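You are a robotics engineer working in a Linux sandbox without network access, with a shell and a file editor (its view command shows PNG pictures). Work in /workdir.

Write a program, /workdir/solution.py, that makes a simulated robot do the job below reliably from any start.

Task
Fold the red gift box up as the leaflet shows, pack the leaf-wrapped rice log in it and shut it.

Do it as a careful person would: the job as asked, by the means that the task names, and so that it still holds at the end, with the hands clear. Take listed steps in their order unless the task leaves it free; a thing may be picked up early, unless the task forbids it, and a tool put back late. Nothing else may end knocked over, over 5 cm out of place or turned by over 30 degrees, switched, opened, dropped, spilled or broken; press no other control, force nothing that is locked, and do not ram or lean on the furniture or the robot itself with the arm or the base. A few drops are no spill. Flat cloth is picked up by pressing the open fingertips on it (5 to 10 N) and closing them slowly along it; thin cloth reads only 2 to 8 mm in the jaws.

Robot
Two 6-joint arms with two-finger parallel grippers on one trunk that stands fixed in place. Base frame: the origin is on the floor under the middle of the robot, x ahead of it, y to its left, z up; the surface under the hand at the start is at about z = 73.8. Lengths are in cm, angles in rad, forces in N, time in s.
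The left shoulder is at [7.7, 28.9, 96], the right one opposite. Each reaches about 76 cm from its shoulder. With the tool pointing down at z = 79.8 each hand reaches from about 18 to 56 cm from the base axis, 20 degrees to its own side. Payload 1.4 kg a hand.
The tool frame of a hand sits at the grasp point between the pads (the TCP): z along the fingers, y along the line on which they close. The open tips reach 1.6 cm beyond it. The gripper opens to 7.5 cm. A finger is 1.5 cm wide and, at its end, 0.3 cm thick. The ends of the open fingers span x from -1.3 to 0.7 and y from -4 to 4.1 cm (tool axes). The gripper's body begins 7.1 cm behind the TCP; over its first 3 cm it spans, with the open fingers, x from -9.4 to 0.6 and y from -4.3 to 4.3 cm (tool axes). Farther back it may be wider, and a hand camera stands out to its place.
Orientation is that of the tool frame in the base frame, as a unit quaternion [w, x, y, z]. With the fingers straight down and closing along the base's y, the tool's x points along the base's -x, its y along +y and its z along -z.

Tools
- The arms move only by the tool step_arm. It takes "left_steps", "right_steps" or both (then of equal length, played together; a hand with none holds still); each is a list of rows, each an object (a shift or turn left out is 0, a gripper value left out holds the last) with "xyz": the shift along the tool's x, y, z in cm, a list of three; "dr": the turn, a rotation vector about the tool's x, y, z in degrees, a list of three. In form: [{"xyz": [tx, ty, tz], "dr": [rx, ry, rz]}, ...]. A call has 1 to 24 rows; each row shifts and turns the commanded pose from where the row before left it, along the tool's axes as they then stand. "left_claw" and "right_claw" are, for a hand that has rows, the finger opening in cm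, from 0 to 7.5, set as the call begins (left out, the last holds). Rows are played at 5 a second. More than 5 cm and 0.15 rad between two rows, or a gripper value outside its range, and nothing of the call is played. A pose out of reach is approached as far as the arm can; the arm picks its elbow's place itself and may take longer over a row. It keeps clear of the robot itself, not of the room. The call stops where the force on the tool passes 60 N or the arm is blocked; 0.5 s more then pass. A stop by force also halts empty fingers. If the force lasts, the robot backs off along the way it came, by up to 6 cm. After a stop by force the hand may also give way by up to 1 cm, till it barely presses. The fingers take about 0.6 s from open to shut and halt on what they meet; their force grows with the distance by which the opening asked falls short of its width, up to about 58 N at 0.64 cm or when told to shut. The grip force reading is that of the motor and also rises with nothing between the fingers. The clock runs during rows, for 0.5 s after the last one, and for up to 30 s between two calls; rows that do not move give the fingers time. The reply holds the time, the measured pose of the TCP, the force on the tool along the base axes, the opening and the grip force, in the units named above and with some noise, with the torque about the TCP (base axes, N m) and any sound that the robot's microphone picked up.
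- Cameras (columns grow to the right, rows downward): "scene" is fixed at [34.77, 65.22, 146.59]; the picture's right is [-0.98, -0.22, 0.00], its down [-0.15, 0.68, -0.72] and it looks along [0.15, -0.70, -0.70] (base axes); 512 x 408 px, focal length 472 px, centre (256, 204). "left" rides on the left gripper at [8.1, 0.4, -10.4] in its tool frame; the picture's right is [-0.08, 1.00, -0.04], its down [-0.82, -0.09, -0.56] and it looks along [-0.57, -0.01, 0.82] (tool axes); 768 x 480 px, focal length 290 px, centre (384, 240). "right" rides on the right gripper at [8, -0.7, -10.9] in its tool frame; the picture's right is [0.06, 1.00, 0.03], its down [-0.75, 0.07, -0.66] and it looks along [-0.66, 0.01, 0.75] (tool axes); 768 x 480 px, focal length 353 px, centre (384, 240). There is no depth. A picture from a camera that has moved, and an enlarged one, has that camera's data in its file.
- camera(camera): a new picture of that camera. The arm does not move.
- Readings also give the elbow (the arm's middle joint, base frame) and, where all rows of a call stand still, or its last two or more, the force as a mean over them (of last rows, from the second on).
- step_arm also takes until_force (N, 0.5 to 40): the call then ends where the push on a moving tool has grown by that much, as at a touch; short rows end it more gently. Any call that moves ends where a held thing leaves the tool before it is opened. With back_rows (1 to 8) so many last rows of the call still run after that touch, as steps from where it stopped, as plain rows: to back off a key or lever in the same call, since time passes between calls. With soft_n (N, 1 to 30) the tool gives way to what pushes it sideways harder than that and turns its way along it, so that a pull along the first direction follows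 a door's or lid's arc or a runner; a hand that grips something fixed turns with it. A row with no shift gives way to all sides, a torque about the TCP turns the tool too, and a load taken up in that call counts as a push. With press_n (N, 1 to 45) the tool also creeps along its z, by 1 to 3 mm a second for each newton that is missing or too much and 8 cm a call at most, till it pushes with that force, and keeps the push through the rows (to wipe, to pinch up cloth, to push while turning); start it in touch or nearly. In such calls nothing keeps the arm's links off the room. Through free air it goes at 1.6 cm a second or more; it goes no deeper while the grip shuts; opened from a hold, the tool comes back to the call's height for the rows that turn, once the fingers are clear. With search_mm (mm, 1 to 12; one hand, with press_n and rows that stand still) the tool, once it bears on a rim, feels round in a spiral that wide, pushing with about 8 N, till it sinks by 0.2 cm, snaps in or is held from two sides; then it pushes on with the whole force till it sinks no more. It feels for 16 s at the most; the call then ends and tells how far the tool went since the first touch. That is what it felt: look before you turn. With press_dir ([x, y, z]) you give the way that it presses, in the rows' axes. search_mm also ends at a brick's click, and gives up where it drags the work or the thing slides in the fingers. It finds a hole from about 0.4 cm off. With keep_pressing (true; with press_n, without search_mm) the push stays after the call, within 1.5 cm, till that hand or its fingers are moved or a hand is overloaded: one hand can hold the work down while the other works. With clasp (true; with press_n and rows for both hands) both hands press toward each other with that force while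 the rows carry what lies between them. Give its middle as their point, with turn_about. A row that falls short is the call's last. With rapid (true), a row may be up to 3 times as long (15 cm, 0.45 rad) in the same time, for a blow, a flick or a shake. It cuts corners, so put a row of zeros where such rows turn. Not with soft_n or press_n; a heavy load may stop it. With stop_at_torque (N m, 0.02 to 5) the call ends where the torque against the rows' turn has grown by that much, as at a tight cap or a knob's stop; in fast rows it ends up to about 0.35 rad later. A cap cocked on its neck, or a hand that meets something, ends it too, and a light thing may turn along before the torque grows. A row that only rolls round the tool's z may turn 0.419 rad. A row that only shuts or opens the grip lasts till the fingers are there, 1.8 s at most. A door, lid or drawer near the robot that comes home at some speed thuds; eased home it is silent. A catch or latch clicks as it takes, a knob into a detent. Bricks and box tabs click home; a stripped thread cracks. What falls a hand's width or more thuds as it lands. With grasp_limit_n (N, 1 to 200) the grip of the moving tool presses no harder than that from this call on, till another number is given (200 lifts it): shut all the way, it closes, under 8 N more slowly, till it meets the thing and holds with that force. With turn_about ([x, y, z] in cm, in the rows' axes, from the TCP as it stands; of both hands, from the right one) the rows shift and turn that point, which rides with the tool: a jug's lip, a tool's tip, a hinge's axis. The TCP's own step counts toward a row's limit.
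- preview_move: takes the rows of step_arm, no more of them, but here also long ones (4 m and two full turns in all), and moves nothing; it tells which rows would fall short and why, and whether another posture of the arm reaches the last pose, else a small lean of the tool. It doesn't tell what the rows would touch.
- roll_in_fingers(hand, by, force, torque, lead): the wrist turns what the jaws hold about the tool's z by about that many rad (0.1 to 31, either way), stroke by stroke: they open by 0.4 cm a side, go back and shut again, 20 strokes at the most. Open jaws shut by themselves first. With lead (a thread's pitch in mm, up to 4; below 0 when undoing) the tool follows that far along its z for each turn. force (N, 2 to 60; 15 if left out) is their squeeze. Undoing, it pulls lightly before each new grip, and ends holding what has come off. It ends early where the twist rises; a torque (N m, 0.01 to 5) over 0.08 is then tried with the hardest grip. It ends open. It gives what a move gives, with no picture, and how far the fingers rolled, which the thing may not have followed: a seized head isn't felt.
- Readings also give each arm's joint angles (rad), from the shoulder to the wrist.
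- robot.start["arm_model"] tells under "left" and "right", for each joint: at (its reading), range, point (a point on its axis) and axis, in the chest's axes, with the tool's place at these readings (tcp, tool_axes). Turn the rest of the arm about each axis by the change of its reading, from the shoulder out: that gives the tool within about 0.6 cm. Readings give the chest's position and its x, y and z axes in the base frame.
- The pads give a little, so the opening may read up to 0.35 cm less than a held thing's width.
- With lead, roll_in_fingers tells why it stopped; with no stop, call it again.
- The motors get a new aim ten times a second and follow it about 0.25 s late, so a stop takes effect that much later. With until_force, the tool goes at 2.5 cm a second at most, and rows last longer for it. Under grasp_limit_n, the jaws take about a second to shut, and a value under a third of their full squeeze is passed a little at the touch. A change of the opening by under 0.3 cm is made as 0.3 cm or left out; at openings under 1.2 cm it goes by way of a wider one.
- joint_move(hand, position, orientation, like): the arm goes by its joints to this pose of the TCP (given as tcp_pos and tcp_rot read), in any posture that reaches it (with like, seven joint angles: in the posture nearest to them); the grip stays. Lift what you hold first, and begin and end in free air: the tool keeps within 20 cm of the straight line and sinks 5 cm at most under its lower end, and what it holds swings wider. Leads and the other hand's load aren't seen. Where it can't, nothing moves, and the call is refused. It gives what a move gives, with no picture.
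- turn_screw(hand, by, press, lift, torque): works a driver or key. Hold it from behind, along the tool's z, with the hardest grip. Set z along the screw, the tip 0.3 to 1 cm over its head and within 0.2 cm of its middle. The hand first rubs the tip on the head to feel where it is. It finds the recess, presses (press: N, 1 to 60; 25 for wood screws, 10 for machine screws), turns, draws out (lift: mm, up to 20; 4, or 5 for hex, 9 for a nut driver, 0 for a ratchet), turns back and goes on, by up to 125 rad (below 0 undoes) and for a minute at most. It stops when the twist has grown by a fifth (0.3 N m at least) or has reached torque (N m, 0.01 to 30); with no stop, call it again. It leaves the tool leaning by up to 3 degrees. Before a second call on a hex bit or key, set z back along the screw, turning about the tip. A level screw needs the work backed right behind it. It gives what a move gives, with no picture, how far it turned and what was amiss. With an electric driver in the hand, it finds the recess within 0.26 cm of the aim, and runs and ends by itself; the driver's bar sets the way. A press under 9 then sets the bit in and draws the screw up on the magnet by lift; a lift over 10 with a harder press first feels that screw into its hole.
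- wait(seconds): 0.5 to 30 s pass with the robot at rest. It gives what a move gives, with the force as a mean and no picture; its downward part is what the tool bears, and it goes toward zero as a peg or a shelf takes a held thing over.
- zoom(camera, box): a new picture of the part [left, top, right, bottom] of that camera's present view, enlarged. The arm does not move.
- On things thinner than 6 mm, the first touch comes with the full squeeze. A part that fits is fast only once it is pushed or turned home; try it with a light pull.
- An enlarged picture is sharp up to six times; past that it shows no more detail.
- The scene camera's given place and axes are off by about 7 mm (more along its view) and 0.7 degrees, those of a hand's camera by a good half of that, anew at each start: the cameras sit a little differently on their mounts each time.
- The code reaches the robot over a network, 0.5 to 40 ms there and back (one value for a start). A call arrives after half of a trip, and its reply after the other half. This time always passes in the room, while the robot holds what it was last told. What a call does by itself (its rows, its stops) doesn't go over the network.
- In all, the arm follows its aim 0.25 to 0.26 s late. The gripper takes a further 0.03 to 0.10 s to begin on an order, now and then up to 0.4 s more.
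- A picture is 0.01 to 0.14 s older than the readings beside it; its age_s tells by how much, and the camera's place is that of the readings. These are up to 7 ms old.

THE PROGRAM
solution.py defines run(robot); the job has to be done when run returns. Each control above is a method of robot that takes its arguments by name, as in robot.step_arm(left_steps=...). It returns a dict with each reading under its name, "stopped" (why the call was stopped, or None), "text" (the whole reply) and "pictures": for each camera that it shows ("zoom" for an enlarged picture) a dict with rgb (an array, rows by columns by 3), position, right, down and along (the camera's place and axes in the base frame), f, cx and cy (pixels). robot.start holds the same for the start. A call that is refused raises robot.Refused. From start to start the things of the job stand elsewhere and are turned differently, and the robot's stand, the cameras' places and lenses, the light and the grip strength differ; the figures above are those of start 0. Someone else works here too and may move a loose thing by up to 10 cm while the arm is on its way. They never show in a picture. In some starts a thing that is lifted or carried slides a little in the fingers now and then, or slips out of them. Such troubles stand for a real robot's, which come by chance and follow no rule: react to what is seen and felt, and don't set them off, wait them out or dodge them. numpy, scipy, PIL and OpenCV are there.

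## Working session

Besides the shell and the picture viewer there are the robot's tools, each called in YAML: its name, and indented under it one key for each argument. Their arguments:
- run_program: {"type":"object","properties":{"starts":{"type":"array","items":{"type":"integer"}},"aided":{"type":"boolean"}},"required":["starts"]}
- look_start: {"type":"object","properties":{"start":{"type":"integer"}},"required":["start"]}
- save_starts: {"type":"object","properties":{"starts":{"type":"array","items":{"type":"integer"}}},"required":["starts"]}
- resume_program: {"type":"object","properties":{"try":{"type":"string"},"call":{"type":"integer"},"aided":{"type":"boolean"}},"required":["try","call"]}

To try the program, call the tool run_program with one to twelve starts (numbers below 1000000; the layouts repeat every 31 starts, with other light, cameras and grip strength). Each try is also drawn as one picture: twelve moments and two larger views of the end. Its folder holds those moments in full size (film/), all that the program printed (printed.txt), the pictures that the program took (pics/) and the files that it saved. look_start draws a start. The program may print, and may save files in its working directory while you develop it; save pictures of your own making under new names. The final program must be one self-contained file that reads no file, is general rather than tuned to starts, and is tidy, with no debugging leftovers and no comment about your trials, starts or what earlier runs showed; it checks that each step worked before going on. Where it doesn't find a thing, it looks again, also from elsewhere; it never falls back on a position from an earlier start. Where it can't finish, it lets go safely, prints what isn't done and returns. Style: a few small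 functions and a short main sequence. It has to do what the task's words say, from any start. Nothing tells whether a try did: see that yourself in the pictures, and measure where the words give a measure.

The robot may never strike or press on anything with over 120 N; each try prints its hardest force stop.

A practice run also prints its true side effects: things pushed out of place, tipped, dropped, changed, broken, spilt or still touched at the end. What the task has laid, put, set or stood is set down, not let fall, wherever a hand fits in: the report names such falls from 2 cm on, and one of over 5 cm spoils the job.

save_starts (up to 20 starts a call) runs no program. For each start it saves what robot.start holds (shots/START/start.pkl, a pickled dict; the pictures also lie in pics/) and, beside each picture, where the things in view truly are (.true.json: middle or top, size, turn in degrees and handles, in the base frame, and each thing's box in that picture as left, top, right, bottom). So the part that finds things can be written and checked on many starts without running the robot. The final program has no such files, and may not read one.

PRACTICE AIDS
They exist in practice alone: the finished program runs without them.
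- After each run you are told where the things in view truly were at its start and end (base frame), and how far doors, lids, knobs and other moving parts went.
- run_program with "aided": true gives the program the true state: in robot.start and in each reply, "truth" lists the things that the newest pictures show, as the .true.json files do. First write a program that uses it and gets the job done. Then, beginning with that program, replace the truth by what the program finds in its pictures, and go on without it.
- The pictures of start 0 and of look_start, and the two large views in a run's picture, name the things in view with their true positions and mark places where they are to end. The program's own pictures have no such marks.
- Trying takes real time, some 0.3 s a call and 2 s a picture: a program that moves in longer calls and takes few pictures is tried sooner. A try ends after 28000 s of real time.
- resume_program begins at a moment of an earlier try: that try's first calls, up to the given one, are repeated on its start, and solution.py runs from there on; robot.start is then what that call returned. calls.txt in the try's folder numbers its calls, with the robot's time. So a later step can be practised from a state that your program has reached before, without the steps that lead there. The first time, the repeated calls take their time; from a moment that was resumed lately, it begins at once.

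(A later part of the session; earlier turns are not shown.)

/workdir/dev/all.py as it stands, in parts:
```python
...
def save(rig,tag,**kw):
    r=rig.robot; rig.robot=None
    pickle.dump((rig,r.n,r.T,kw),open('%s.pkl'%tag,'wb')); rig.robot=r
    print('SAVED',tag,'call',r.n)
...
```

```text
truly, at the end (base frame, cm): red gift box left wall top middle [41.7, 12.3, 78.9], turned to 94.0 degrees (shut 90.0, open 0.0); red gift box left outer wall middle [41.7, 12.5, 76.1], turned to 89.5 degrees (shut 90.0, open 0.0); red gift box left lid wing middle [41.6, 11.4, 76.6], turned to 96.4 degrees (shut 90.0, open 0.0); red gift box left inner wall middle [41.7, 12.0, 76.1], turned to 85.2 degrees (shut 90.0, open 0.0); red gift box right wall top middle [40.5, -5.4, 78.9], turned to 94.7 degrees (shut 90.0, open 0.0); red gift box front wall middle [36.0, 3.8, 76.0], turned to 89.3 degrees (shut 90.0, open 0.0); red gift box lid middle [41.1, 3.4, 78.7], turned to 91.3 degrees (shut 90.0, open 0.0); red gift box tuck flap middle [36.2, 3.8, 75.9], turned to 88.3 degrees (shut 90.0, open 0.0); red gift box right outer wall middle [40.4, -5.7, 76.1], turned to 89.6 degrees (shut 90.0, open 0.0); red gift box right lid wing middle [40.5, -4.7, 76.6], turned to 93.6 degrees (shut 90.0, open 0.0); red gift box right inner wall middle [40.5, -5.2, 76.1], turned to 84.6 degrees (shut 90.0, open 0.0); red gift box back wall middle [46.1, 3.1, 76.1], turned to 91.2 degrees (shut 90.0, open 0.0); glass with sweet milk middle [42.3, -58.1, 77.0], turned -67.0 degrees
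truly, parts that move: red gift box left front ear turns from 90 (shut) to 0 (open) degrees: -0 at the start, -22 to 172 on the way, 89.5 at the end; red gift box left outer wall turns from 90 (shut) to 0 (open) degrees: -0 at the start, -0.1 to 90.7 on the way, 89.5 at the end; red gift box front wall turns from 90 (shut) to 0 (open) degrees: -0 at the start, -0 to 147.2 on the way, 89.3 at the end; red gift box left wall top turns from 90 (shut) to 0 (open) degrees: -0 at the start, -0 to 101.6 on the way, 94 at the end; red gift box left inner wall turns from 90 (shut) to 0 (open) degrees: -0 at the start, -0 to 107.1 on the way, 85.2 at the end; red gift box left back ear turns from 90 (shut) to 0 (open) degrees: -0 at the start, -6.4 to 165.8 on the way, 89.5 at the end; red gift box right front ear turns from 90 (shut) to 0 (open) degrees: -0 at the start, -22 to 172 on the way, 89.6 at the end; red gift box back wall turns from 90 (shut) to 0 (open) degrees: -0 at the start, -0.6 to 143.7 on the way, 91.2 at the end
The box is folded, packed and shut.

start 316: the program ran to its end; ended at 1305 s after 696 calls; force stops 0; side effects: none; picture: runs/110_start316/film.png
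truly, at the start (base frame, cm): red gift box middle [39.5, 6.3, 73.5], turned -115.0 degrees; leaf-wrapped rice log middle [57.0, -15.2, 75.6], turned -130.0 degrees; red gift box inside top [39.8, 6.1, 73.6], turned -115.0 degrees; glass with sweet milk middle [37.1, -54.7, 77.5], turned -61.0 degrees; filter chamber middle [35.3, -42.5, 76.0], turned -76.0 degrees; red gift box front wall middle [32.3, 9.6, 73.5], turned to -0.0 degrees (shut 90.0, open 0.0); red gift box right front ear middle [27.8, -0.5, 73.5], turned to -0.0 degrees (shut 90.0, open 0.0); red gift box left front ear middle [37.1, 19.6, 73.5], turned to -0.0 degrees (shut 90.0, open 0.0); coffee serving tray middle [46.1, -72.6, 74.5], turned -101.0 degrees; filter plate middle [58.2, -52.3, 74.4], turned -40.0 degrees; red gift box right outer wall middle [34.5, -4.6, 73.5], turned to 0.0 degrees (shut 90.0, open 0.0); red gift box right wall top middle [33.2, -7.4, 73.5], turned to -0.0 degrees (shut 90.0, open 0.0); red gift box left outer wall middle [44.5, 17.1, 73.5], turned to 0.0 degrees (shut 90.0, open 0.0); red gift box right inner wall middle [31.9, -10.1, 73.5], turned to -0.0 degrees (shut 90.0, open 0.0); red gift box left wall top middle [45.8, 19.9, 73.5], turned to -0.0 degrees (shut 90.0, open 0.0); red gift box back wall middle [46.7, 2.9, 73.5], turned to 0.0 degrees (shut 90.0, open 0.0)
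truly, at the end (base frame, cm): red gift box left wall top middle [41.1, 11.6, 79.1], turned to 93.9 degrees (shut 90.0, open 0.0); red gift box left outer wall middle [41.1, 11.8, 76.3], turned to 89.5 degrees (shut 90.0, open 0.0); red gift box left lid wing middle [41.1, 10.7, 76.8], turned to 95.2 degrees (shut 90.0, open 0.0); red gift box left inner wall middle [41.1, 11.3, 76.4], turned to 85.3 degrees (shut 90.0, open 0.0); filter chamber middle [35.3, -42.5, 76.0], turned -76.0 degrees; red gift box right wall top middle [41.4, -6.2, 79.1], turned to 94.1 degrees (shut 90.0, open 0.0); red gift box right outer wall middle [41.5, -6.4, 76.3], turned to 89.5 degrees (shut 90.0, open 0.0); red gift box lid middle [41.3, 2.7, 78.9], turned to 91.1 degrees (shut 90.0, open 0.0); red gift box right lid wing middle [41.4, -5.4, 76.8], turned to 95.3 degrees (shut 90.0, open 0.0); red gift box right inner wall middle [41.4, -5.9, 76.3], turned to 85.1 degrees (shut 90.0, open 0.0); red gift box front wall middle [36.2, 2.6, 76.3], turned to 89.1 degrees (shut 90.0, open 0.0); red gift box tuck flap middle [36.4, 2.6, 76.2], turned to 88.4 degrees (shut 90.0, open 0.0); red gift box back wall middle [46.3, 2.8, 76.3], turned to 91.3 degrees (shut 90.0, open 0.0)
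truly, parts that move: red gift box front wall turns from 90 (shut) to 0 (open) degrees: -0 at the start, -0 to 147.9 on the way, 89.1 at the end; red gift box right front ear turns from 90 (shut) to 0 (open) degrees: -0 at the start, -24.1 to 172 on the way, 89.5 at the end; red gift box left front ear turns from 90 (shut) to 0 (open) degrees: -0 at the start, -24.1 to 172 on the way, 89.7 at the end; red gift box right outer wall turns from 90 (shut) to 0 (open) degrees: 0 at the start, -0.4 to 90.5 on the way, 89.5 at the end; red gift box right wall top turns from 90 (shut) to 0 (open) degrees: -0 at the start, -3.7 to 101.1 on the way, 94.1 at the end; red gift box left outer wall turns from 90 (shut) to 0 (open) degrees: 0 at the start, -0.1 to 90.6 on the way, 89.5 at the end; red gift box right inner wall turns from 90 (shut) to 0 (open) degrees: -0 at the start, -0.1 to 106 on the way, 85.1 at the end; red gift box left wall top turns from 90 (shut) to 0 (open) degrees: -0 at the start, -1.8 to 97.4 on the way, 93.9 at the end
The box is folded, packed and shut.

start 320: the program ran to its end; ended at 1131 s after 606 calls; force stops 0; side effects: none; picture: runs/110_start320/film.png
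truly, at the start (base frame, cm): red gift box middle [43.4, 14.4, 73.9], turned -57.0 degrees; leaf-wrapped rice log middle [57.0, -20.9, 76.0], turned 19.0 degrees; red gift box inside top [43.7, 14.6, 74.0], turned -57.0 degrees; glass with sweet milk middle [38.4, -48.1, 78.1], turned -32.0 degrees; filter chamber middle [47.7, -49.8, 76.6], turned -122.0 degrees; red gift box left front ear middle [30.8, 19.4, 73.9], turned to -0.0 degrees (shut 90.0, open 0.0); red gift box left outer wall middle [36.9, 24.4, 73.9], turned to -0.0 degrees (shut 90.0, open 0.0); red gift box left wall top middle [35.2, 27.0, 73.9], turned to -0.0 degrees (shut 90.0, open 0.0); red gift box left inner wall middle [33.6, 29.5, 73.9], turned to -0.0 degrees (shut 90.0, open 0.0); red gift box left back ear middle [43.9, 27.9, 73.9], turned to -0.0 degrees (shut 90.0, open 0.0); red gift box front wall middle [36.7, 10.1, 73.9], turned to -0.0 degrees (shut 90.0, open 0.0); red gift box back wall middle [50.0, 18.7, 73.9], turned to -0.0 degrees (shut 90.0, open 0.0); red gift box left lid wing middle [51.1, 31.7, 73.9], turned to -0.0 degrees (shut 90.0, open 0.0); filter plate middle [58.9, -56.3, 74.9], turned -69.0 degrees; red gift box lid middle [56.6, 22.9, 73.9], turned to -0.0 degrees (shut 90.0, open 0.0); red gift box right front ear middle [42.8, 0.9, 73.9], turned to -0.0 degrees (shut 90.0, open 0.0)
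truly, at the end (base frame, cm): red gift box left wall top middle [41.0, 11.4, 79.6], turned to 92.5 degrees (shut 90.0, open 0.0); red gift box left outer wall middle [41.0, 11.6, 76.7], turned to 89.5 degrees (shut 90.0, open 0.0); red gift box left lid wing middle [41.0, 10.6, 77.3], turned to 95.9 degrees (shut 90.0, open 0.0); red gift box left inner wall middle [41.0, 11.1, 76.8], turned to 86.8 degrees (shut 90.0, open 0.0); red gift box right wall top middle [41.6, -6.3, 79.6], turned to 94.0 degrees (shut 90.0, open 0.0); red gift box lid middle [41.3, 2.5, 79.4], turned to 91.1 degrees (shut 90.0, open 0.0); red gift box right outer wall middle [41.6, -6.6, 76.7], turned to 89.5 degrees (shut 90.0, open 0.0); red gift box right lid wing middle [41.5, -5.5, 77.2], turned to 95.1 degrees (shut 90.0, open 0.0); red gift box right inner wall middle [41.6, -6.0, 76.8], turned to 85.3 degrees (shut 90.0, open 0.0); red gift box front wall middle [36.1, 2.4, 76.7], turned to 89.1 degrees (shut 90.0, open 0.0); red gift box tuck flap middle [36.3, 2.4, 76.6], turned to 88.5 degrees (shut 90.0, open 0.0); glass with sweet milk middle [38.4, -48.1, 78.1], turned -32.0 degrees; red gift box back wall middle [46.3, 2.7, 76.7], turned to 91.3 degrees (shut 90.0, open 0.0); filter chamber middle [47.7, -49.8, 76.6], turned -122.0 degrees
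truly, parts that move: red gift box left front ear turns from 90 (shut) to 0 (open) degrees: -0 at the start, -19.9 to 172 on the way, 89.5 at the end; red gift box left outer wall turns from 90 (shut) to 0 (open) degrees: -0 at the start, -0.1 to 90.7 on the way, 89.5 at the end; red gift box left wall top turns from 90 (shut) to 0 (open) degrees: -0 at the start, -0.4 to 100.9 on the way, 92.5 at the end; red gift box left inner wall turns from 90 (shut) to 0 (open) degrees: -0 at the start, -0.3 to 106.5 on the way, 86.8 at the end; red gift box left back ear turns from 90 (shut) to 0 (open) degrees: -0 at the start, -13.1 to 171.4 on the way, 89.5 at the end; red gift box front wall turns from 90 (shut) to 0 (open) degrees: -0 at the start, -0 to 146.4 on the way, 89.1 at the end; red gift box back wall turns from 90 (shut) to 0 (open) degrees: -0 at the start, -0.6 to 146.9 on the way, 91.3 at the end; red gift box left lid wing turns from 90 (shut) to 0 (open) degrees: -0 at the start, -0 to 165.8 on the way, 95.9 at the end
The box is folded, packed and shut.

start 321: the program ran to its end; ended at 1273 s after 669 calls; force stops 0; side effects: none; picture: runs/110_start321/film.png
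truly, at the start (base frame, cm): red gift box middle [40.0, 15.8, 74.1], turned -92.0 degrees; leaf-wrapped rice log middle [51.9, -12.9, 76.2], turned -5.0 degrees; red gift box inside top [40.4, 15.8, 74.2], turned -92.0 degrees; glass with sweet milk middle [33.7, -52.8, 78.4], turned -64.0 degrees; filter chamber middle [39.7, -34.9, 76.9], turned -110.0 degrees; red gift box front wall middle [32.1, 16.1, 74.1], turned to 0.0 degrees (shut 90.0, open 0.0); red gift box left front ear middle [32.6, 27.1, 74.1], turned to -0.0 degrees (shut 90.0, open 0.0); red gift box right front ear middle [31.9, 5.0, 74.1], turned to -0.0 degrees (shut 90.0, open 0.0); red gift box left outer wall middle [40.4, 27.8, 74.1], turned to -0.0 degrees (shut 90.0, open 0.0); red gift box right outer wall middle [39.7, 3.9, 74.1], turned to -0.0 degrees (shut 90.0, open 0.0); filter plate middle [59.0, -44.0, 75.1], turned -49.0 degrees; red gift box left wall top middle [40.5, 30.9, 74.1], turned to -0.0 degrees (shut 90.0, open 0.0); red gift box right wall top middle [39.6, 0.8, 74.1], turned to -0.0 degrees (shut 90.0, open 0.0); red gift box back wall middle [48.0, 15.6, 74.1], turned to -0.0 degrees (shut 90.0, open 0.0); red gift box left inner wall middle [40.6, 33.9, 74.1], turned to -0.0 degrees (shut 90.0, open 0.0); red gift box right inner wall middle [39.5, -2.2, 74.1], turned to -0.0 degrees (shut 90.0, open 0.0)
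truly, at the end (base frame, cm): red gift box middle [41.1, 3.1, 74.1], turned -89.0 degrees; red gift box left wall top middle [41.0, 12.0, 79.8], turned to 93.2 degrees (shut 90.0, open 0.0); filter chamber middle [39.7, -34.9, 76.9], turned -110.0 degrees; red gift box left outer wall middle [41.0, 12.2, 77.0], turned to 89.5 degrees (shut 90.0, open 0.0); red gift box left lid wing middle [41.0, 11.2, 77.5], turned to 94.7 degrees (shut 90.0, open 0.0); red gift box left inner wall middle [41.0, 11.7, 77.0], turned to 86.0 degrees (shut 90.0, open 0.0); red gift box right wall top middle [41.3, -5.8, 79.8], turned to 94.1 degrees (shut 90.0, open 0.0); red gift box right outer wall middle [41.3, -6.0, 77.0], turned to 89.5 degrees (shut 90.0, open 0.0); red gift box lid middle [41.1, 3.1, 79.6], turned to 91.2 degrees (shut 90.0, open 0.0); red gift box right lid wing middle [41.2, -5.0, 77.5], turned to 94.5 degrees (shut 90.0, open 0.0); red gift box right inner wall middle [41.3, -5.5, 77.0], turned to 85.2 degrees (shut 90.0, open 0.0); red gift box front wall middle [36.0, 3.0, 76.9], turned to 89.3 degrees (shut 90.0, open 0.0); red gift box tuck flap middle [36.2, 3.0, 76.8], turned to 88.3 degrees (shut 90.0, open 0.0); glass with sweet milk middle [33.7, -52.8, 78.4], turned -64.0 degrees; red gift box back wall middle [46.2, 3.2, 77.0], turned to 91.2 degrees (shut 90.0, open 0.0); filter plate middle [59.0, -44.0, 75.1], turned -49.0 degrees
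truly, parts that move: red gift box front wall turns from 90 (shut) to 0 (open) degrees: 0 at the start, 0 to 146.7 on the way, 89.3 at the end; red gift box left front ear turns from 90 (shut) to 0 (open) degrees: -0 at the start, -20.7 to 172 on the way, 89.5 at the end; red gift box right front ear turns from 90 (shut) to 0 (open) degrees: -0 at the start, -20.7 to 172 on the way, 89.8 at the end; red gift box left outer wall turns from 90 (shut) to 0 (open) degrees: -0 at the start, -0.6 to 90.8 on the way, 89.5 at the end; red gift box right outer wall turns from 90 (shut) to 0 (open) degrees: -0 at the start, -0.2 to 90.5 on the way, 89.5 at the end; red gift box left wall top turns from 90 (shut) to 0 (open) degrees: -0 at the start, -3.6 to 101.6 on the way, 93.2 at the end; red gift box right wall top turns from 90 (shut) to 0 (open) degrees: -0 at the start, -1.8 to 101.1 on the way, 94.1 at the end; red gift box back wall turns from 90 (shut) to 0 (open) degrees: -0 at the start, -0 to 148.6 on the way, 91.2 at the end
The box is folded, packed and shut.

start 323: the program ran to its end; ended at 1267 s after 669 calls; force stops 0; side effects: none; picture: runs/110_start323/film.png
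truly, at the start (base frame, cm): red gift box middle [49.3, 11.5, 74.8], turned -6.0 degrees; leaf-wrapped rice log middle [55.3, -7.7, 76.9], turned 57.0 degrees; red gift box inside top [49.4, 11.9, 74.9], turned -6.0 degrees; red gift box left back ear middle [39.2, 20.4, 74.8], turned to -0.0 degrees (shut 90.0, open 0.0); red gift box left wall top middle [34.4, 13.1, 74.8], turned to -0.0 degrees (shut 90.0, open 0.0); red gift box left inner wall middle [31.4, 13.4, 74.8], turned to -0.0 degrees (shut 90.0, open 0.0); red gift box left outer wall middle [37.5, 12.8, 74.8], turned to -0.0 degrees (shut 90.0, open 0.0); red gift box left lid wing middle [40.7, 28.4, 74.8], turned to -0.0 degrees (shut 90.0, open 0.0); red gift box left front ear middle [37.5, 4.9, 74.8], turned to -0.0 degrees (shut 90.0, open 0.0); red gift box back wall middle [50.2, 19.4, 74.8], turned to -0.0 degrees (shut 90.0, open 0.0); glass with sweet milk middle [46.5, -48.1, 78.6], turned -106.0 degrees; filter chamber middle [45.0, -33.2, 77.2], turned -102.0 degrees; red gift box lid middle [51.0, 27.2, 74.8], turned to -0.0 degrees (shut 90.0, open 0.0); red gift box front wall middle [48.5, 3.6, 74.8], turned to -0.0 degrees (shut 90.0, open 0.0); red gift box tuck flap middle [51.8, 34.7, 74.8], turned to 0.0 degrees (shut 90.0, open 0.0); red gift box right back ear middle [61.2, 18.0, 74.8], turned to -0.0 degrees (shut 90.0, open 0.0)
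truly, at the end (base frame, cm): red gift box left wall top middle [42.1, 13.3, 80.5], turned to 94.9 degrees (shut 90.0, open 0.0); red gift box left outer wall middle [42.1, 13.5, 77.7], turned to 89.6 degrees (shut 90.0, open 0.0); red gift box left lid wing middle [42.0, 12.4, 78.2], turned to 98.1 degrees (shut 90.0, open 0.0); red gift box left inner wall middle [42.0, 13.0, 77.7], turned to 84.4 degrees (shut 90.0, open 0.0); filter chamber middle [45.0, -33.2, 77.2], turned -102.0 degrees; red gift box right wall top middle [41.6, -4.4, 80.5], turned to 94.6 degrees (shut 90.0, open 0.0); red gift box lid middle [41.8, 4.5, 80.3], turned to 91.1 degrees (shut 90.0, open 0.0); red gift box front wall middle [36.7, 4.6, 77.6], turned to 89.2 degrees (shut 90.0, open 0.0); red gift box tuck flap middle [36.9, 4.6, 77.5], turned to 88.4 degrees (shut 90.0, open 0.0); red gift box right outer wall middle [41.6, -4.6, 77.7], turned to 89.6 degrees (shut 90.0, open 0.0); red gift box right inner wall middle [41.6, -4.1, 77.7], turned to 84.6 degrees (shut 90.0, open 0.0); red gift box back wall middle [46.9, 4.3, 77.7], turned to 91.3 degrees (shut 90.0, open 0.0); glass with sweet milk middle [46.5, -48.1, 78.6], turned -106.0 degrees
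truly, parts that move: red gift box left back ear turns from 90 (shut) to 0 (open) degrees: -0 at the start, -8.1 to 168.3 on the way, 89.5 at the end; red gift box left wall top turns from 90 (shut) to 0 (open) degrees: -0 at the start, -3.6 to 102.7 on the way, 94.9 at the end; red gift box left inner wall turns from 90 (shut) to 0 (open) degrees: -0 at the start, -0 to 104.3 on the way, 84.4 at the end; red gift box left outer wall turns from 90 (shut) to 0 (open) degrees: -0 at the start, -0.7 to 90.7 on the way, 89.6 at the end; red gift box left lid wing turns from 90 (shut) to 0 (open) degrees: -0 at the start, -0 to 169.3 on the way, 98.1 at the end; red gift box left front ear turns from 90 (shut) to 0 (open) degrees: -0 at the start, -20.9 to 172 on the way, 89.5 at the end; red gift box back wall turns from 90 (shut) to 0 (open) degrees: -0 at the start, -1.4 to 145 on the way, 91.3 at the end; red gift box lid turns from 90 (shut) to 0 (open) degrees: -0 at the start, -51.4 to 91.1 on the way, 91.1 at the end
The box is folded, packed and shut.

start 324: the program ran to its end; ended at 1181 s after 639 calls; force stops 0; side effects: none; picture: runs/110_start324/film.png
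truly, at the start (base frame, cm): red gift box middle [49.0, 2.4, 73.9], turned 28.0 degrees; leaf-wrapped rice log middle [53.5, -17.8, 76.0], turned -115.0 degrees; red gift box inside top [48.9, 2.7, 74.0], turned 28.0 degrees; red gift box left front ear middle [42.9, -9.7, 73.9], turned to -0.0 degrees (shut 90.0, open 0.0); red gift box left inner wall middle [33.1, -6.1, 73.9], turned to -0.0 degrees (shut 90.0, open 0.0); red gift box left wall top middle [35.8, -4.7, 73.9], turned to -0.0 degrees (shut 90.0, open 0.0); red gift box left lid wing middle [32.4, 11.6, 73.9], turned to -0.0 degrees (shut 90.0, open 0.0); red gift box left outer wall middle [38.5, -3.2, 73.9], turned to -0.0 degrees (shut 90.0, open 0.0); red gift box lid middle [41.6, 16.3, 73.9], turned to -0.0 degrees (shut 90.0, open 0.0); red gift box tuck flap middle [38.1, 23.0, 73.9], turned to 0.0 degrees (shut 90.0, open 0.0); red gift box left back ear middle [35.6, 4.1, 73.9], turned to -0.0 degrees (shut 90.0, open 0.0); red gift box back wall middle [45.3, 9.4, 73.9], turned to -0.0 degrees (shut 90.0, open 0.0); red gift box front wall middle [52.8, -4.6, 73.9], turned to -0.0 degrees (shut 90.0, open 0.0); red gift box right lid wing middle [50.7, 21.3, 73.9], turned to -0.0 degrees (shut 90.0, open 0.0); filter chamber middle [40.8, -48.2, 76.4], turned -81.0 degrees; red gift box right back ear middle [55.2, 14.4, 73.9], turned to -0.0 degrees (shut 90.0, open 0.0)
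truly, at the end (base frame, cm): red gift box left wall top middle [42.2, 11.7, 79.6], turned to 94.1 degrees (shut 90.0, open 0.0); red gift box left outer wall middle [42.2, 12.0, 76.8], turned to 89.5 degrees (shut 90.0, open 0.0); red gift box left lid wing middle [42.1, 10.9, 77.3], turned to 96.6 degrees (shut 90.0, open 0.0); red gift box left inner wall middle [42.2, 11.4, 76.8], turned to 85.1 degrees (shut 90.0, open 0.0); red gift box right wall top middle [41.4, -6.0, 79.6], turned to 94.5 degrees (shut 90.0, open 0.0); red gift box right outer wall middle [41.4, -6.2, 76.8], turned to 89.6 degrees (shut 90.0, open 0.0); red gift box right lid wing middle [41.4, -5.2, 77.3], turned to 95.7 degrees (shut 90.0, open 0.0); red gift box front wall middle [36.7, 3.1, 76.7], turned to 89.2 degrees (shut 90.0, open 0.0); red gift box lid middle [41.8, 2.9, 79.4], turned to 91.1 degrees (shut 90.0, open 0.0); red gift box right inner wall middle [41.4, -5.7, 76.8], turned to 84.8 degrees (shut 90.0, open 0.0); red gift box tuck flap middle [36.9, 3.1, 76.6], turned to 88.4 degrees (shut 90.0, open 0.0); red gift box back wall middle [46.8, 2.6, 76.8], turned to 91.3 degrees (shut 90.0, open 0.0); glass with sweet milk middle [36.3, -56.9, 77.9], turned -125.0 degrees
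truly, parts that move: red gift box left front ear turns from 90 (shut) to 0 (open) degrees: -0 at the start, -21.7 to 172 on the way, 89.5 at the end; red gift box left inner wall turns from 90 (shut) to 0 (open) degrees: -0 at the start, -0.1 to 106.4 on the way, 85.1 at the end; red gift box left wall top turns from 90 (shut) to 0 (open) degrees: -0 at the start, -0.1 to 102.7 on the way, 94.1 at the end; red gift box left lid wing turns from 90 (shut) to 0 (open) degrees: -0 at the start, -0 to 167.3 on the way, 96.6 at the end; red gift box left outer wall turns from 90 (shut) to 0 (open) degrees: -0 at the start, -0.1 to 90.6 on the way, 89.5 at the end; red gift box lid turns from 90 (shut) to 0 (open) degrees: -0 at the start, -52.3 to 91.1 on the way, 91.1 at the end; red gift box tuck flap turns from 90 (shut) to 0 (open) degrees: 0 at the start, 0 to 117.7 on the way, 88.4 at the end; red gift box left back ear turns from 90 (shut) to 0 (open) degrees: -0 at the start, -12.5 to 172 on the way, 89.5 at the end
The box is folded, packed and shut.

start 331: the program ran to its end; ended at 1436 s after 799 calls; force stops 0; side effects: none; picture: runs/110_start331/film.png
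truly, at the start (base frame, cm): red gift box middle [48.1, 6.7, 74.0], turned -89.0 degrees; leaf-wrapped rice log middle [70.0, -12.0, 76.1], turned -17.0 degrees; red gift box inside top [48.5, 6.7, 74.1], turned -89.0 degrees; glass with sweet milk middle [46.5, -54.7, 78.2], turned -104.0 degrees; red gift box left front ear middle [40.2, 17.6, 74.0], turned to -0.0 degrees (shut 90.0, open 0.0); filter chamber middle [50.3, -46.6, 76.7], turned -104.0 degrees; red gift box left outer wall middle [48.0, 18.6, 74.0], turned to -0.0 degrees (shut 90.0, open 0.0); red gift box left wall top middle [48.0, 21.7, 74.0], turned to -0.0 degrees (shut 90.0, open 0.0); red gift box front wall middle [40.2, 6.6, 74.0], turned to -0.0 degrees (shut 90.0, open 0.0); red gift box left inner wall middle [48.0, 24.7, 74.0], turned to -0.0 degrees (shut 90.0, open 0.0); red gift box left back ear middle [55.8, 17.8, 74.0], turned to -0.0 degrees (shut 90.0, open 0.0); red gift box right front ear middle [40.4, -4.5, 74.0], turned to -0.0 degrees (shut 90.0, open 0.0); coffee serving tray middle [53.9, -69.9, 75.0], turned -124.0 degrees; red gift box back wall middle [56.1, 6.7, 74.0], turned to -0.0 degrees (shut 90.0, open 0.0); red gift box right outer wall middle [48.2, -5.3, 74.0], turned to -0.0 degrees (shut 90.0, open 0.0); red gift box left lid wing middle [63.9, 17.2, 74.0], turned to -0.0 degrees (shut 90.0, open 0.0)
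truly, at the end (base frame, cm): red gift box left wall top middle [42.5, 12.2, 79.7], turned to 93.3 degrees (shut 90.0, open 0.0); red gift box left outer wall middle [42.5, 12.4, 76.8], turned to 89.5 degrees (shut 90.0, open 0.0); red gift box left lid wing middle [42.5, 11.4, 77.3], turned to 94.4 degrees (shut 90.0, open 0.0); red gift box left inner wall middle [42.5, 11.9, 76.9], turned to 86.0 degrees (shut 90.0, open 0.0); red gift box right wall top middle [43.3, -5.6, 79.7], turned to 92.3 degrees (shut 90.0, open 0.0); red gift box right outer wall middle [43.3, -5.8, 76.8], turned to 89.5 degrees (shut 90.0, open 0.0); red gift box front wall middle [37.8, 3.1, 76.8], turned to 89.2 degrees (shut 90.0, open 0.0); red gift box right inner wall middle [43.3, -5.3, 76.9], turned to 86.9 degrees (shut 90.0, open 0.0); red gift box tuck flap middle [38.0, 3.1, 76.7], turned to 88.4 degrees (shut 90.0, open 0.0); red gift box lid middle [42.9, 3.3, 79.5], turned to 91.1 degrees (shut 90.0, open 0.0); red gift box back wall middle [48.0, 3.5, 76.8], turned to 91.3 degrees (shut 90.0, open 0.0); filter chamber middle [50.3, -46.6, 76.7], turned -104.0 degrees; glass with sweet milk middle [46.5, -54.7, 78.2], turned -104.0 degrees
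truly, parts that move: red gift box left front ear turns from 90 (shut) to 0 (open) degrees: -0 at the start, -24.6 to 172 on the way, 89.5 at the end; red gift box left outer wall turns from 90 (shut) to 0 (open) degrees: -0 at the start, -1.9 to 90.6 on the way, 89.5 at the end; red gift box left wall top turns from 90 (shut) to 0 (open) degrees: -0 at the start, -1.5 to 103.1 on the way, 93.3 at the end; red gift box front wall turns from 90 (shut) to 0 (open) degrees: -0 at the start, -0 to 148 on the way, 89.2 at the end; red gift box left inner wall turns from 90 (shut) to 0 (open) degrees: -0 at the start, -1 to 108.1 on the way, 86 at the end; red gift box left back ear turns from 90 (shut) to 0 (open) degrees: -0 at the start, -7.4 to 164.6 on the way, 89.5 at the end; red gift box right front ear turns from 90 (shut) to 0 (open) degrees: -0 at the start, -24.6 to 172 on the way, 89.5 at the end; red gift box back wall turns from 90 (shut) to 0 (open) degrees: -0 at the start, -1.1 to 144.1 on the way, 91.3 at the end
The box is folded, packed and shut.
```

```bash
cd /workdir; ls runs/110_start310 runs/110_start310/film; ls runs/110_start310/pics | tail -14; cat runs/110_start3*/printed.txt | sort | uniq -c; cat tools/mont.py
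```

```text
runs/110_start310:
calls.txt
film
film.png
pics
printed.txt
solution.py

runs/110_start310/film:
00_0s.png
01_52s.png
02_97s.png
03_188s.png
04_341s.png
05_476s.png
06_652s.png
07_905s.png
08_1179s.png
09_1349s.png
10_1384s.png
11_1538s.png
809_zoom.json
809_zoom.png
812_left.json
812_left.png
813_right.json
813_right.png
814_zoom.json
814_zoom.png
836_left.json
836_left.png
837_right.json
837_right.png
838_zoom.json
838_zoom.png
     12 The box is folded, packed and shut.
import sys
from PIL import Image
# usage: mont.py out cols scale files...
out,cols,scale=sys.argv[1],int(sys.argv[2]),float(sys.argv[3])
ims=[Image.open(f).convert('RGB') for f in sys.argv[4:]]
W=max(i.width for i in ims);H=max(i.height for i in ims)
rows=(len(ims)+cols-1)//cols
im=Image.new('RGB',(W*cols,H*rows))
for k,i in enumerate(ims): im.paste(i,((k%cols)*W,(k//cols)*H))
if scale!=1: im=im.resize((int(im.width*scale),int(im.height*scale)),Image.LANCZOS)
im.save(out)
```

View /workdir/runs/110_start310/film.png

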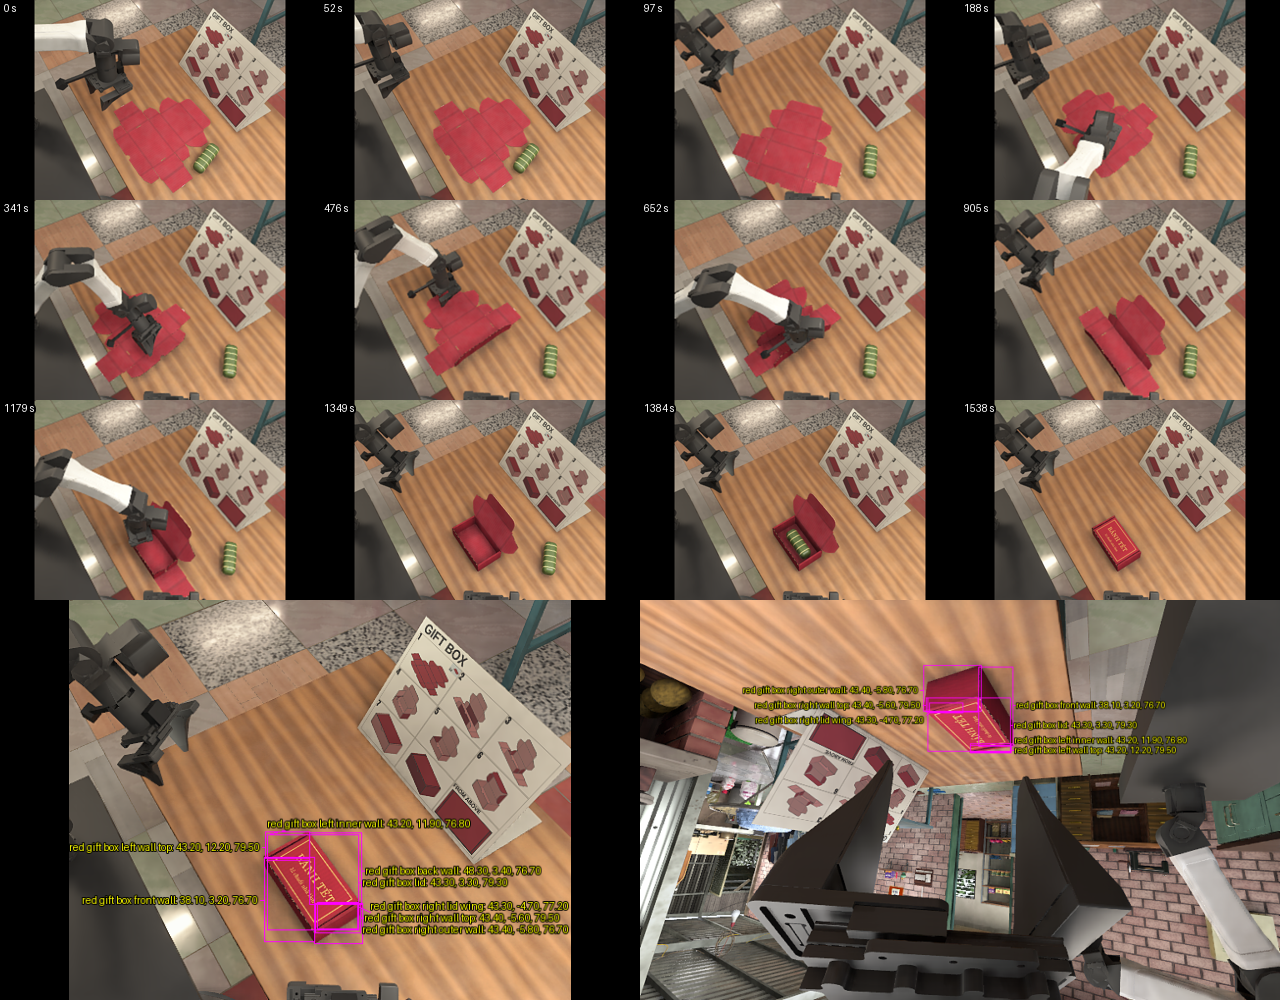

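```bash
cd /workdir && cat > tools/ends.py <<'E'
import sys,glob
from PIL import Image,ImageDraw
ds=sorted(glob.glob('/workdir/runs/%s_start*'%sys.argv[1])); S=200; cols=6
im=Image.new('RGB',(S*cols,S*((2*len(ds)+cols-1)//cols)))
for k,d in enumerate(ds):
    z=sorted(glob.glob(d+'/pics/*_zoom.png'),key=lambda f:int(f.split('/')[-1].split('_')[0]))
    for j,f in enumerate((z[-3],z[-1])):
        i=Image.open(f).convert('RGB'); w,h=i.size; i=i.crop((w*.1,h*.1,w*.9,h*.9)); i.thumbnail((S,S)); n=2*k+j
        ImageDraw.Draw(i).text((2,2),d.split('start')[1],fill='yellow'); im.paste(i,(n%cols*S,n//cols*S))
im.save('/tmp/m.png')
E
python3 tools/ends.py 110
```

```text
(no output)
```

View /tmp/m.png

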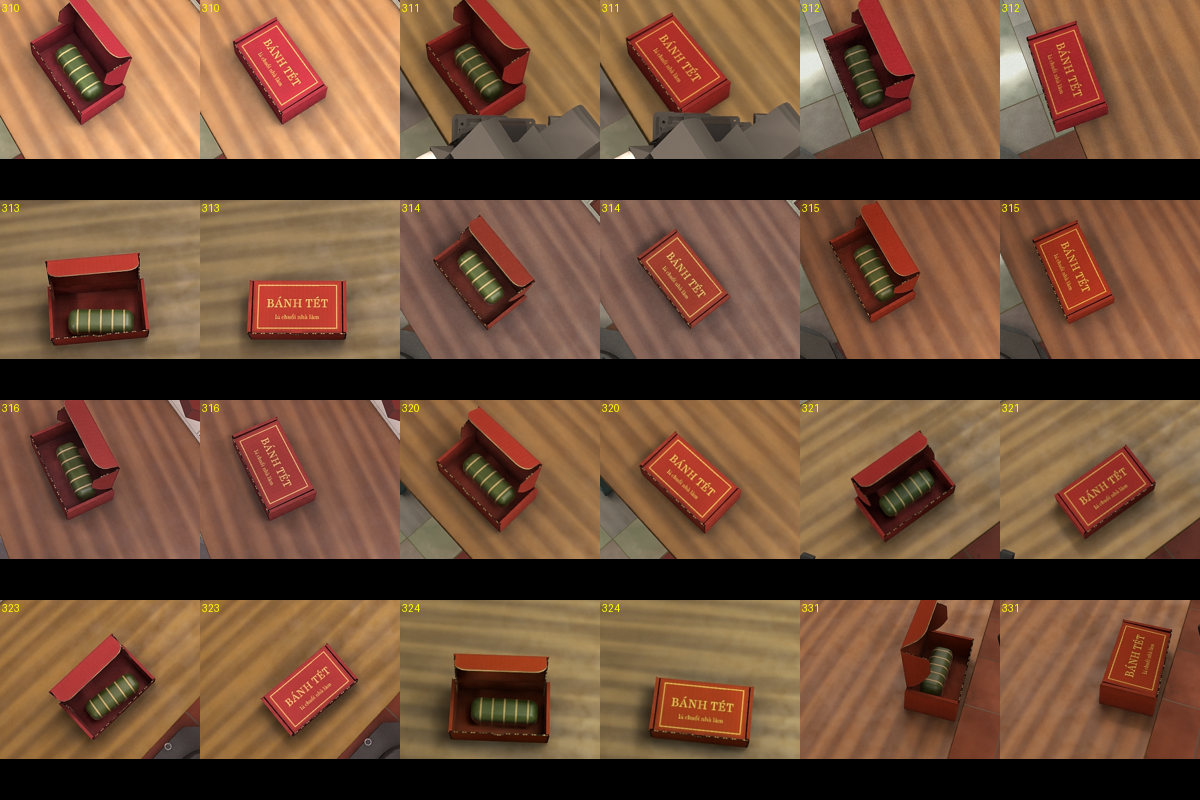

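```bash
cd /workdir; cat runs/110_start3*/calls.txt | cut -d' ' -f4- | cut -c1-90 | sort | uniq -c | sort -rn | head; md5sum solution.py
```

```text
   5348 step_arm
   1712 camera
    646 joint_move
    514 zoom
bc111b82e967fdb8578055732e8c3b77  solution.py
```

run_program:
  starts: [627,628,629,632,636,637,639,640,647,649]

```text
start 627: the program ran to its end; ended at 1232 s after 673 calls; force stops 0; side effects: none; picture: runs/111_start627/film.png
truly, at the start (base frame, cm): red gift box middle [57.2, 23.4, 75.1], turned 79.0 degrees; leaf-wrapped rice log middle [67.1, -1.6, 77.2], turned 101.0 degrees; red gift box inside top [56.8, 23.5, 75.2], turned 79.0 degrees; red gift box tuck flap middle [34.3, 27.9, 75.1], turned to 0.0 degrees (shut 90.0, open 0.0); red gift box lid middle [41.7, 26.5, 75.1], turned to -0.0 degrees (shut 90.0, open 0.0); red gift box left lid wing middle [39.5, 16.3, 75.1], turned to -0.0 degrees (shut 90.0, open 0.0); glass with sweet milk middle [45.4, -50.0, 79.2], turned -34.0 degrees; red gift box right lid wing middle [43.6, 36.7, 75.1], turned to -0.0 degrees (shut 90.0, open 0.0); red gift box back wall middle [49.3, 24.9, 75.1], turned to -0.0 degrees (shut 90.0, open 0.0); red gift box left back ear middle [47.4, 14.1, 75.1], turned to -0.0 degrees (shut 90.0, open 0.0); filter chamber middle [53.3, -37.2, 77.7], turned -35.0 degrees; red gift box right back ear middle [51.7, 35.8, 75.1], turned to -0.0 degrees (shut 90.0, open 0.0); red gift box left outer wall middle [54.8, 11.7, 75.1], turned to 0.0 degrees (shut 90.0, open 0.0); red gift box left wall top middle [54.2, 8.6, 75.1], turned to -0.0 degrees (shut 90.0, open 0.0); red gift box left inner wall middle [53.6, 5.7, 75.1], turned to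 -0.0 degrees (shut 90.0, open 0.0); red gift box right outer wall middle [59.5, 35.1, 75.1], turned to -0.0 degrees (shut 90.0, open 0.0)
truly, at the end (base frame, cm): red gift box left wall top middle [45.8, 11.1, 80.7], turned to 93.5 degrees (shut 90.0, open 0.0); red gift box left outer wall middle [45.8, 11.4, 77.9], turned to 89.5 degrees (shut 90.0, open 0.0); red gift box left lid wing middle [45.8, 10.3, 78.4], turned to 96.3 degrees (shut 90.0, open 0.0); red gift box left inner wall middle [45.8, 10.9, 77.9], turned to 85.8 degrees (shut 90.0, open 0.0); red gift box right wall top middle [45.2, -6.6, 80.7], turned to 94.6 degrees (shut 90.0, open 0.0); red gift box front wall middle [40.4, 2.5, 77.9], turned to 89.1 degrees (shut 90.0, open 0.0); red gift box tuck flap middle [40.6, 2.5, 77.8], turned to 88.5 degrees (shut 90.0, open 0.0); red gift box right outer wall middle [45.2, -6.8, 77.9], turned to 89.5 degrees (shut 90.0, open 0.0); red gift box lid middle [45.5, 2.3, 80.5], turned to 91.1 degrees (shut 90.0, open 0.0); red gift box right lid wing middle [45.2, -5.7, 78.4], turned to 96.3 degrees (shut 90.0, open 0.0); red gift box right inner wall middle [45.2, -6.3, 77.9], turned to 84.7 degrees (shut 90.0, open 0.0); filter chamber middle [53.3, -37.2, 77.7], turned -35.0 degrees; glass with sweet milk middle [45.4, -50.0, 79.2], turned -34.0 degrees; red gift box back wall middle [50.5, 2.1, 77.9], turned to 91.3 degrees (shut 90.0, open 0.0)
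truly, parts that move: red gift box tuck flap turns from 90 (shut) to 0 (open) degrees: 0 at the start, -0.1 to 121.6 on the way, 88.5 at the end; red gift box lid turns from 90 (shut) to 0 (open) degrees: -0 at the start, -53.4 to 91.1 on the way, 91.1 at the end; red gift box left lid wing turns from 90 (shut) to 0 (open) degrees: -0 at the start, -1.1 to 167.2 on the way, 96.3 at the end; red gift box right lid wing turns from 90 (shut) to 0 (open) degrees: -0 at the start, -0 to 167.9 on the way, 96.3 at the end; red gift box back wall turns from 90 (shut) to 0 (open) degrees: -0 at the start, -0 to 147.4 on the way, 91.3 at the end; red gift box left back ear turns from 90 (shut) to 0 (open) degrees: -0 at the start, -14.2 to 158.3 on the way, 89.5 at the end; red gift box right back ear turns from 90 (shut) to 0 (open) degrees: -0 at the start, -14.2 to 168.1 on the way, 89.4 at the end; red gift box left outer wall turns from 90 (shut) to 0 (open) degrees: 0 at the start, -0.7 to 90.6 on the way, 89.5 at the end
Trouble in raise_back: the back wall does not follow the lid
The box is folded, packed and shut.

start 628: the program ran to its end; ended at 1069 s after 571 calls; force stops 0; side effects: none; picture: runs/111_start628/film.png
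truly, at the start (base frame, cm): red gift box middle [33.5, 9.3, 74.0], turned -85.0 degrees; leaf-wrapped rice log middle [54.9, -6.5, 76.1], turned -104.0 degrees; red gift box inside top [33.9, 9.3, 74.1], turned -85.0 degrees; glass with sweet milk middle [38.2, -46.9, 77.9], turned -87.0 degrees; red gift box left outer wall middle [32.4, 21.2, 74.0], turned to -0.0 degrees (shut 90.0, open 0.0); red gift box left wall top middle [32.1, 24.2, 74.0], turned to -0.0 degrees (shut 90.0, open 0.0); red gift box left back ear middle [40.2, 21.0, 74.0], turned to 0.0 degrees (shut 90.0, open 0.0); red gift box left inner wall middle [31.9, 27.2, 74.0], turned to -0.0 degrees (shut 90.0, open 0.0); red gift box left front ear middle [24.7, 19.6, 74.0], turned to -0.0 degrees (shut 90.0, open 0.0); filter chamber middle [40.9, -37.7, 76.5], turned -86.0 degrees; red gift box back wall middle [41.4, 10.0, 74.0], turned to -0.0 degrees (shut 90.0, open 0.0); red gift box left lid wing middle [48.4, 21.0, 74.0], turned to 0.0 degrees (shut 90.0, open 0.0); red gift box front wall middle [25.6, 8.6, 74.0], turned to 0.0 degrees (shut 90.0, open 0.0); filter plate middle [52.2, -42.5, 74.9], turned -86.0 degrees; red gift box lid middle [49.2, 10.7, 74.0], turned to -0.0 degrees (shut 90.0, open 0.0); coffee serving tray middle [52.2, -61.8, 75.0], turned -34.0 degrees
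truly, at the end (base frame, cm): red gift box middle [41.4, 3.0, 74.0], turned -88.0 degrees; leaf-wrapped rice log middle [41.8, 2.7, 76.3], turned 1.0 degrees; red gift box inside top [41.8, 3.1, 74.1], turned -88.0 degrees; red gift box left lid wing middle [45.0, 11.2, 85.1], turned to 96.7 degrees (shut 90.0, open 0.0); red gift box left wall top middle [41.2, 11.9, 79.7], turned to 93.4 degrees (shut 90.0, open 0.0); red gift box tuck flap middle [46.1, 3.2, 91.0], turned to 63.7 degrees (shut 90.0, open 0.0); red gift box left outer wall middle [41.2, 12.1, 76.9], turned to 89.5 degrees (shut 90.0, open 0.0); filter chamber middle [40.9, -37.7, 76.5], turned -86.0 degrees; red gift box right lid wing middle [47.6, -7.1, 84.8], turned to 0.1 degrees (shut 90.0, open 0.0); red gift box left inner wall middle [41.2, 11.6, 76.9], turned to 85.9 degrees (shut 90.0, open 0.0); red gift box right wall top middle [41.7, -5.8, 79.7], turned to 94.6 degrees (shut 90.0, open 0.0); red gift box right outer wall middle [41.7, -6.1, 76.9], turned to 89.6 degrees (shut 90.0, open 0.0); glass with sweet milk middle [38.2, -46.9, 77.9], turned -87.0 degrees; red gift box lid middle [47.3, 3.2, 84.6], turned to -10.4 degrees (shut 90.0, open 0.0); red gift box right inner wall middle [41.7, -5.5, 76.9], turned to 84.7 degrees (shut 90.0, open 0.0); red gift box front wall middle [36.3, 2.9, 76.8], turned to 90.1 degrees (shut 90.0, open 0.0)
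truly, parts that move: red gift box left outer wall turns from 90 (shut) to 0 (open) degrees: -0 at the start, -0.1 to 90.6 on the way, 89.5 at the end; red gift box left wall top turns from 90 (shut) to 0 (open) degrees: -0 at the start, -0 to 100.9 on the way, 93.4 at the end; red gift box left back ear turns from 90 (shut) to 0 (open) degrees: 0 at the start, -11.3 to 170.9 on the way, 89.4 at the end; red gift box left inner wall turns from 90 (shut) to 0 (open) degrees: -0 at the start, -0 to 106.4 on the way, 85.9 at the end; red gift box left front ear turns from 90 (shut) to 0 (open) degrees: -0 at the start, -24.1 to 172 on the way, 89.5 at the end; red gift box back wall turns from 90 (shut) to 0 (open) degrees: -0 at the start, -0 to 146.1 on the way, 90.8 at the end; red gift box left lid wing turns from 90 (shut) to 0 (open) degrees: 0 at the start, 0 to 169.5 on the way, 96.7 at the end; red gift box front wall turns from 90 (shut) to 0 (open) degrees: 0 at the start, 0 to 147.9 on the way, 90.1 at the end
Trouble in fold_flaps: the left hand cannot reach [40.1  4.4 13.3]
Trouble in fold_flaps: the left hand cannot reach [40.   4.3 13.2]
Trouble in fold_flaps: the left hand cannot reach [40.1  4.4 13.3]
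Not done: fold flaps, shut

start 629: the program ran to its end; ended at 1302 s after 698 calls; force stops 0; side effects: none; picture: runs/111_start629/film.png
truly, at the start (base frame, cm): red gift box middle [34.0, 15.9, 75.0], turned -149.0 degrees; leaf-wrapped rice log middle [39.8, -15.7, 77.1], turned 148.0 degrees; red gift box inside top [34.2, 15.6, 75.1], turned -149.0 degrees; red gift box right back ear middle [28.6, 3.5, 75.1], turned to -0.0 degrees (shut 90.0, open 0.0); red gift box right lid wing middle [33.4, -3.0, 75.0], turned to 0.0 degrees (shut 90.0, open 0.0); red gift box right wall top middle [21.1, 8.1, 75.0], turned to -0.0 degrees (shut 90.0, open 0.0); red gift box right inner wall middle [18.6, 6.6, 75.0], turned to -0.0 degrees (shut 90.0, open 0.0); red gift box right outer wall middle [23.8, 9.7, 75.0], turned to -0.1 degrees (shut 90.0, open 0.0); red gift box lid middle [42.2, 2.4, 75.0], turned to -0.0 degrees (shut 90.0, open 0.0); red gift box back wall middle [38.1, 9.1, 75.1], turned to -0.1 degrees (shut 90.0, open 0.0); red gift box front wall middle [29.9, 22.7, 75.0], turned to -0.0 degrees (shut 90.0, open 0.0); red gift box right front ear middle [20.5, 16.8, 75.0], turned to -0.0 degrees (shut 90.0, open 0.0); red gift box tuck flap middle [46.1, -4.0, 75.0], turned to 0.0 degrees (shut 90.0, open 0.0); red gift box left front ear middle [39.4, 28.3, 75.0], turned to -0.0 degrees (shut 90.0, open 0.0); red gift box left outer wall middle [44.2, 22.1, 75.0], turned to -0.0 degrees (shut 90.0, open 0.0); red gift box left wall top middle [46.8, 23.7, 75.0], turned to -0.0 degrees (shut 90.0, open 0.0)
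truly, at the end (base frame, cm): red gift box left wall top middle [39.8, 12.5, 80.7], turned to 93.3 degrees (shut 90.0, open 0.0); red gift box left outer wall middle [39.8, 12.7, 77.9], turned to 89.5 degrees (shut 90.0, open 0.0); red gift box left lid wing middle [39.8, 11.6, 78.4], turned to 96.1 degrees (shut 90.0, open 0.0); red gift box left inner wall middle [39.8, 12.2, 77.9], turned to 85.9 degrees (shut 90.0, open 0.0); filter chamber middle [34.9, -42.4, 77.5], turned -50.0 degrees; red gift box right wall top middle [40.2, -5.3, 80.7], turned to 94.1 degrees (shut 90.0, open 0.0); red gift box lid middle [40.0, 3.6, 80.5], turned to 91.4 degrees (shut 90.0, open 0.0); red gift box right outer wall middle [40.2, -5.5, 77.9], turned to 89.5 degrees (shut 90.0, open 0.0); red gift box front wall middle [34.9, 3.5, 77.8], turned to 89.4 degrees (shut 90.0, open 0.0); red gift box right inner wall middle [40.2, -5.0, 77.9], turned to 85.1 degrees (shut 90.0, open 0.0); red gift box tuck flap middle [35.1, 3.5, 77.8], turned to 88.2 degrees (shut 90.0, open 0.0); red gift box back wall middle [45.1, 3.7, 77.9], turned to 91.1 degrees (shut 90.0, open 0.0); glass with sweet milk middle [29.9, -57.3, 78.9], turned -107.0 degrees; filter plate middle [50.2, -50.9, 75.9], turned -88.0 degrees
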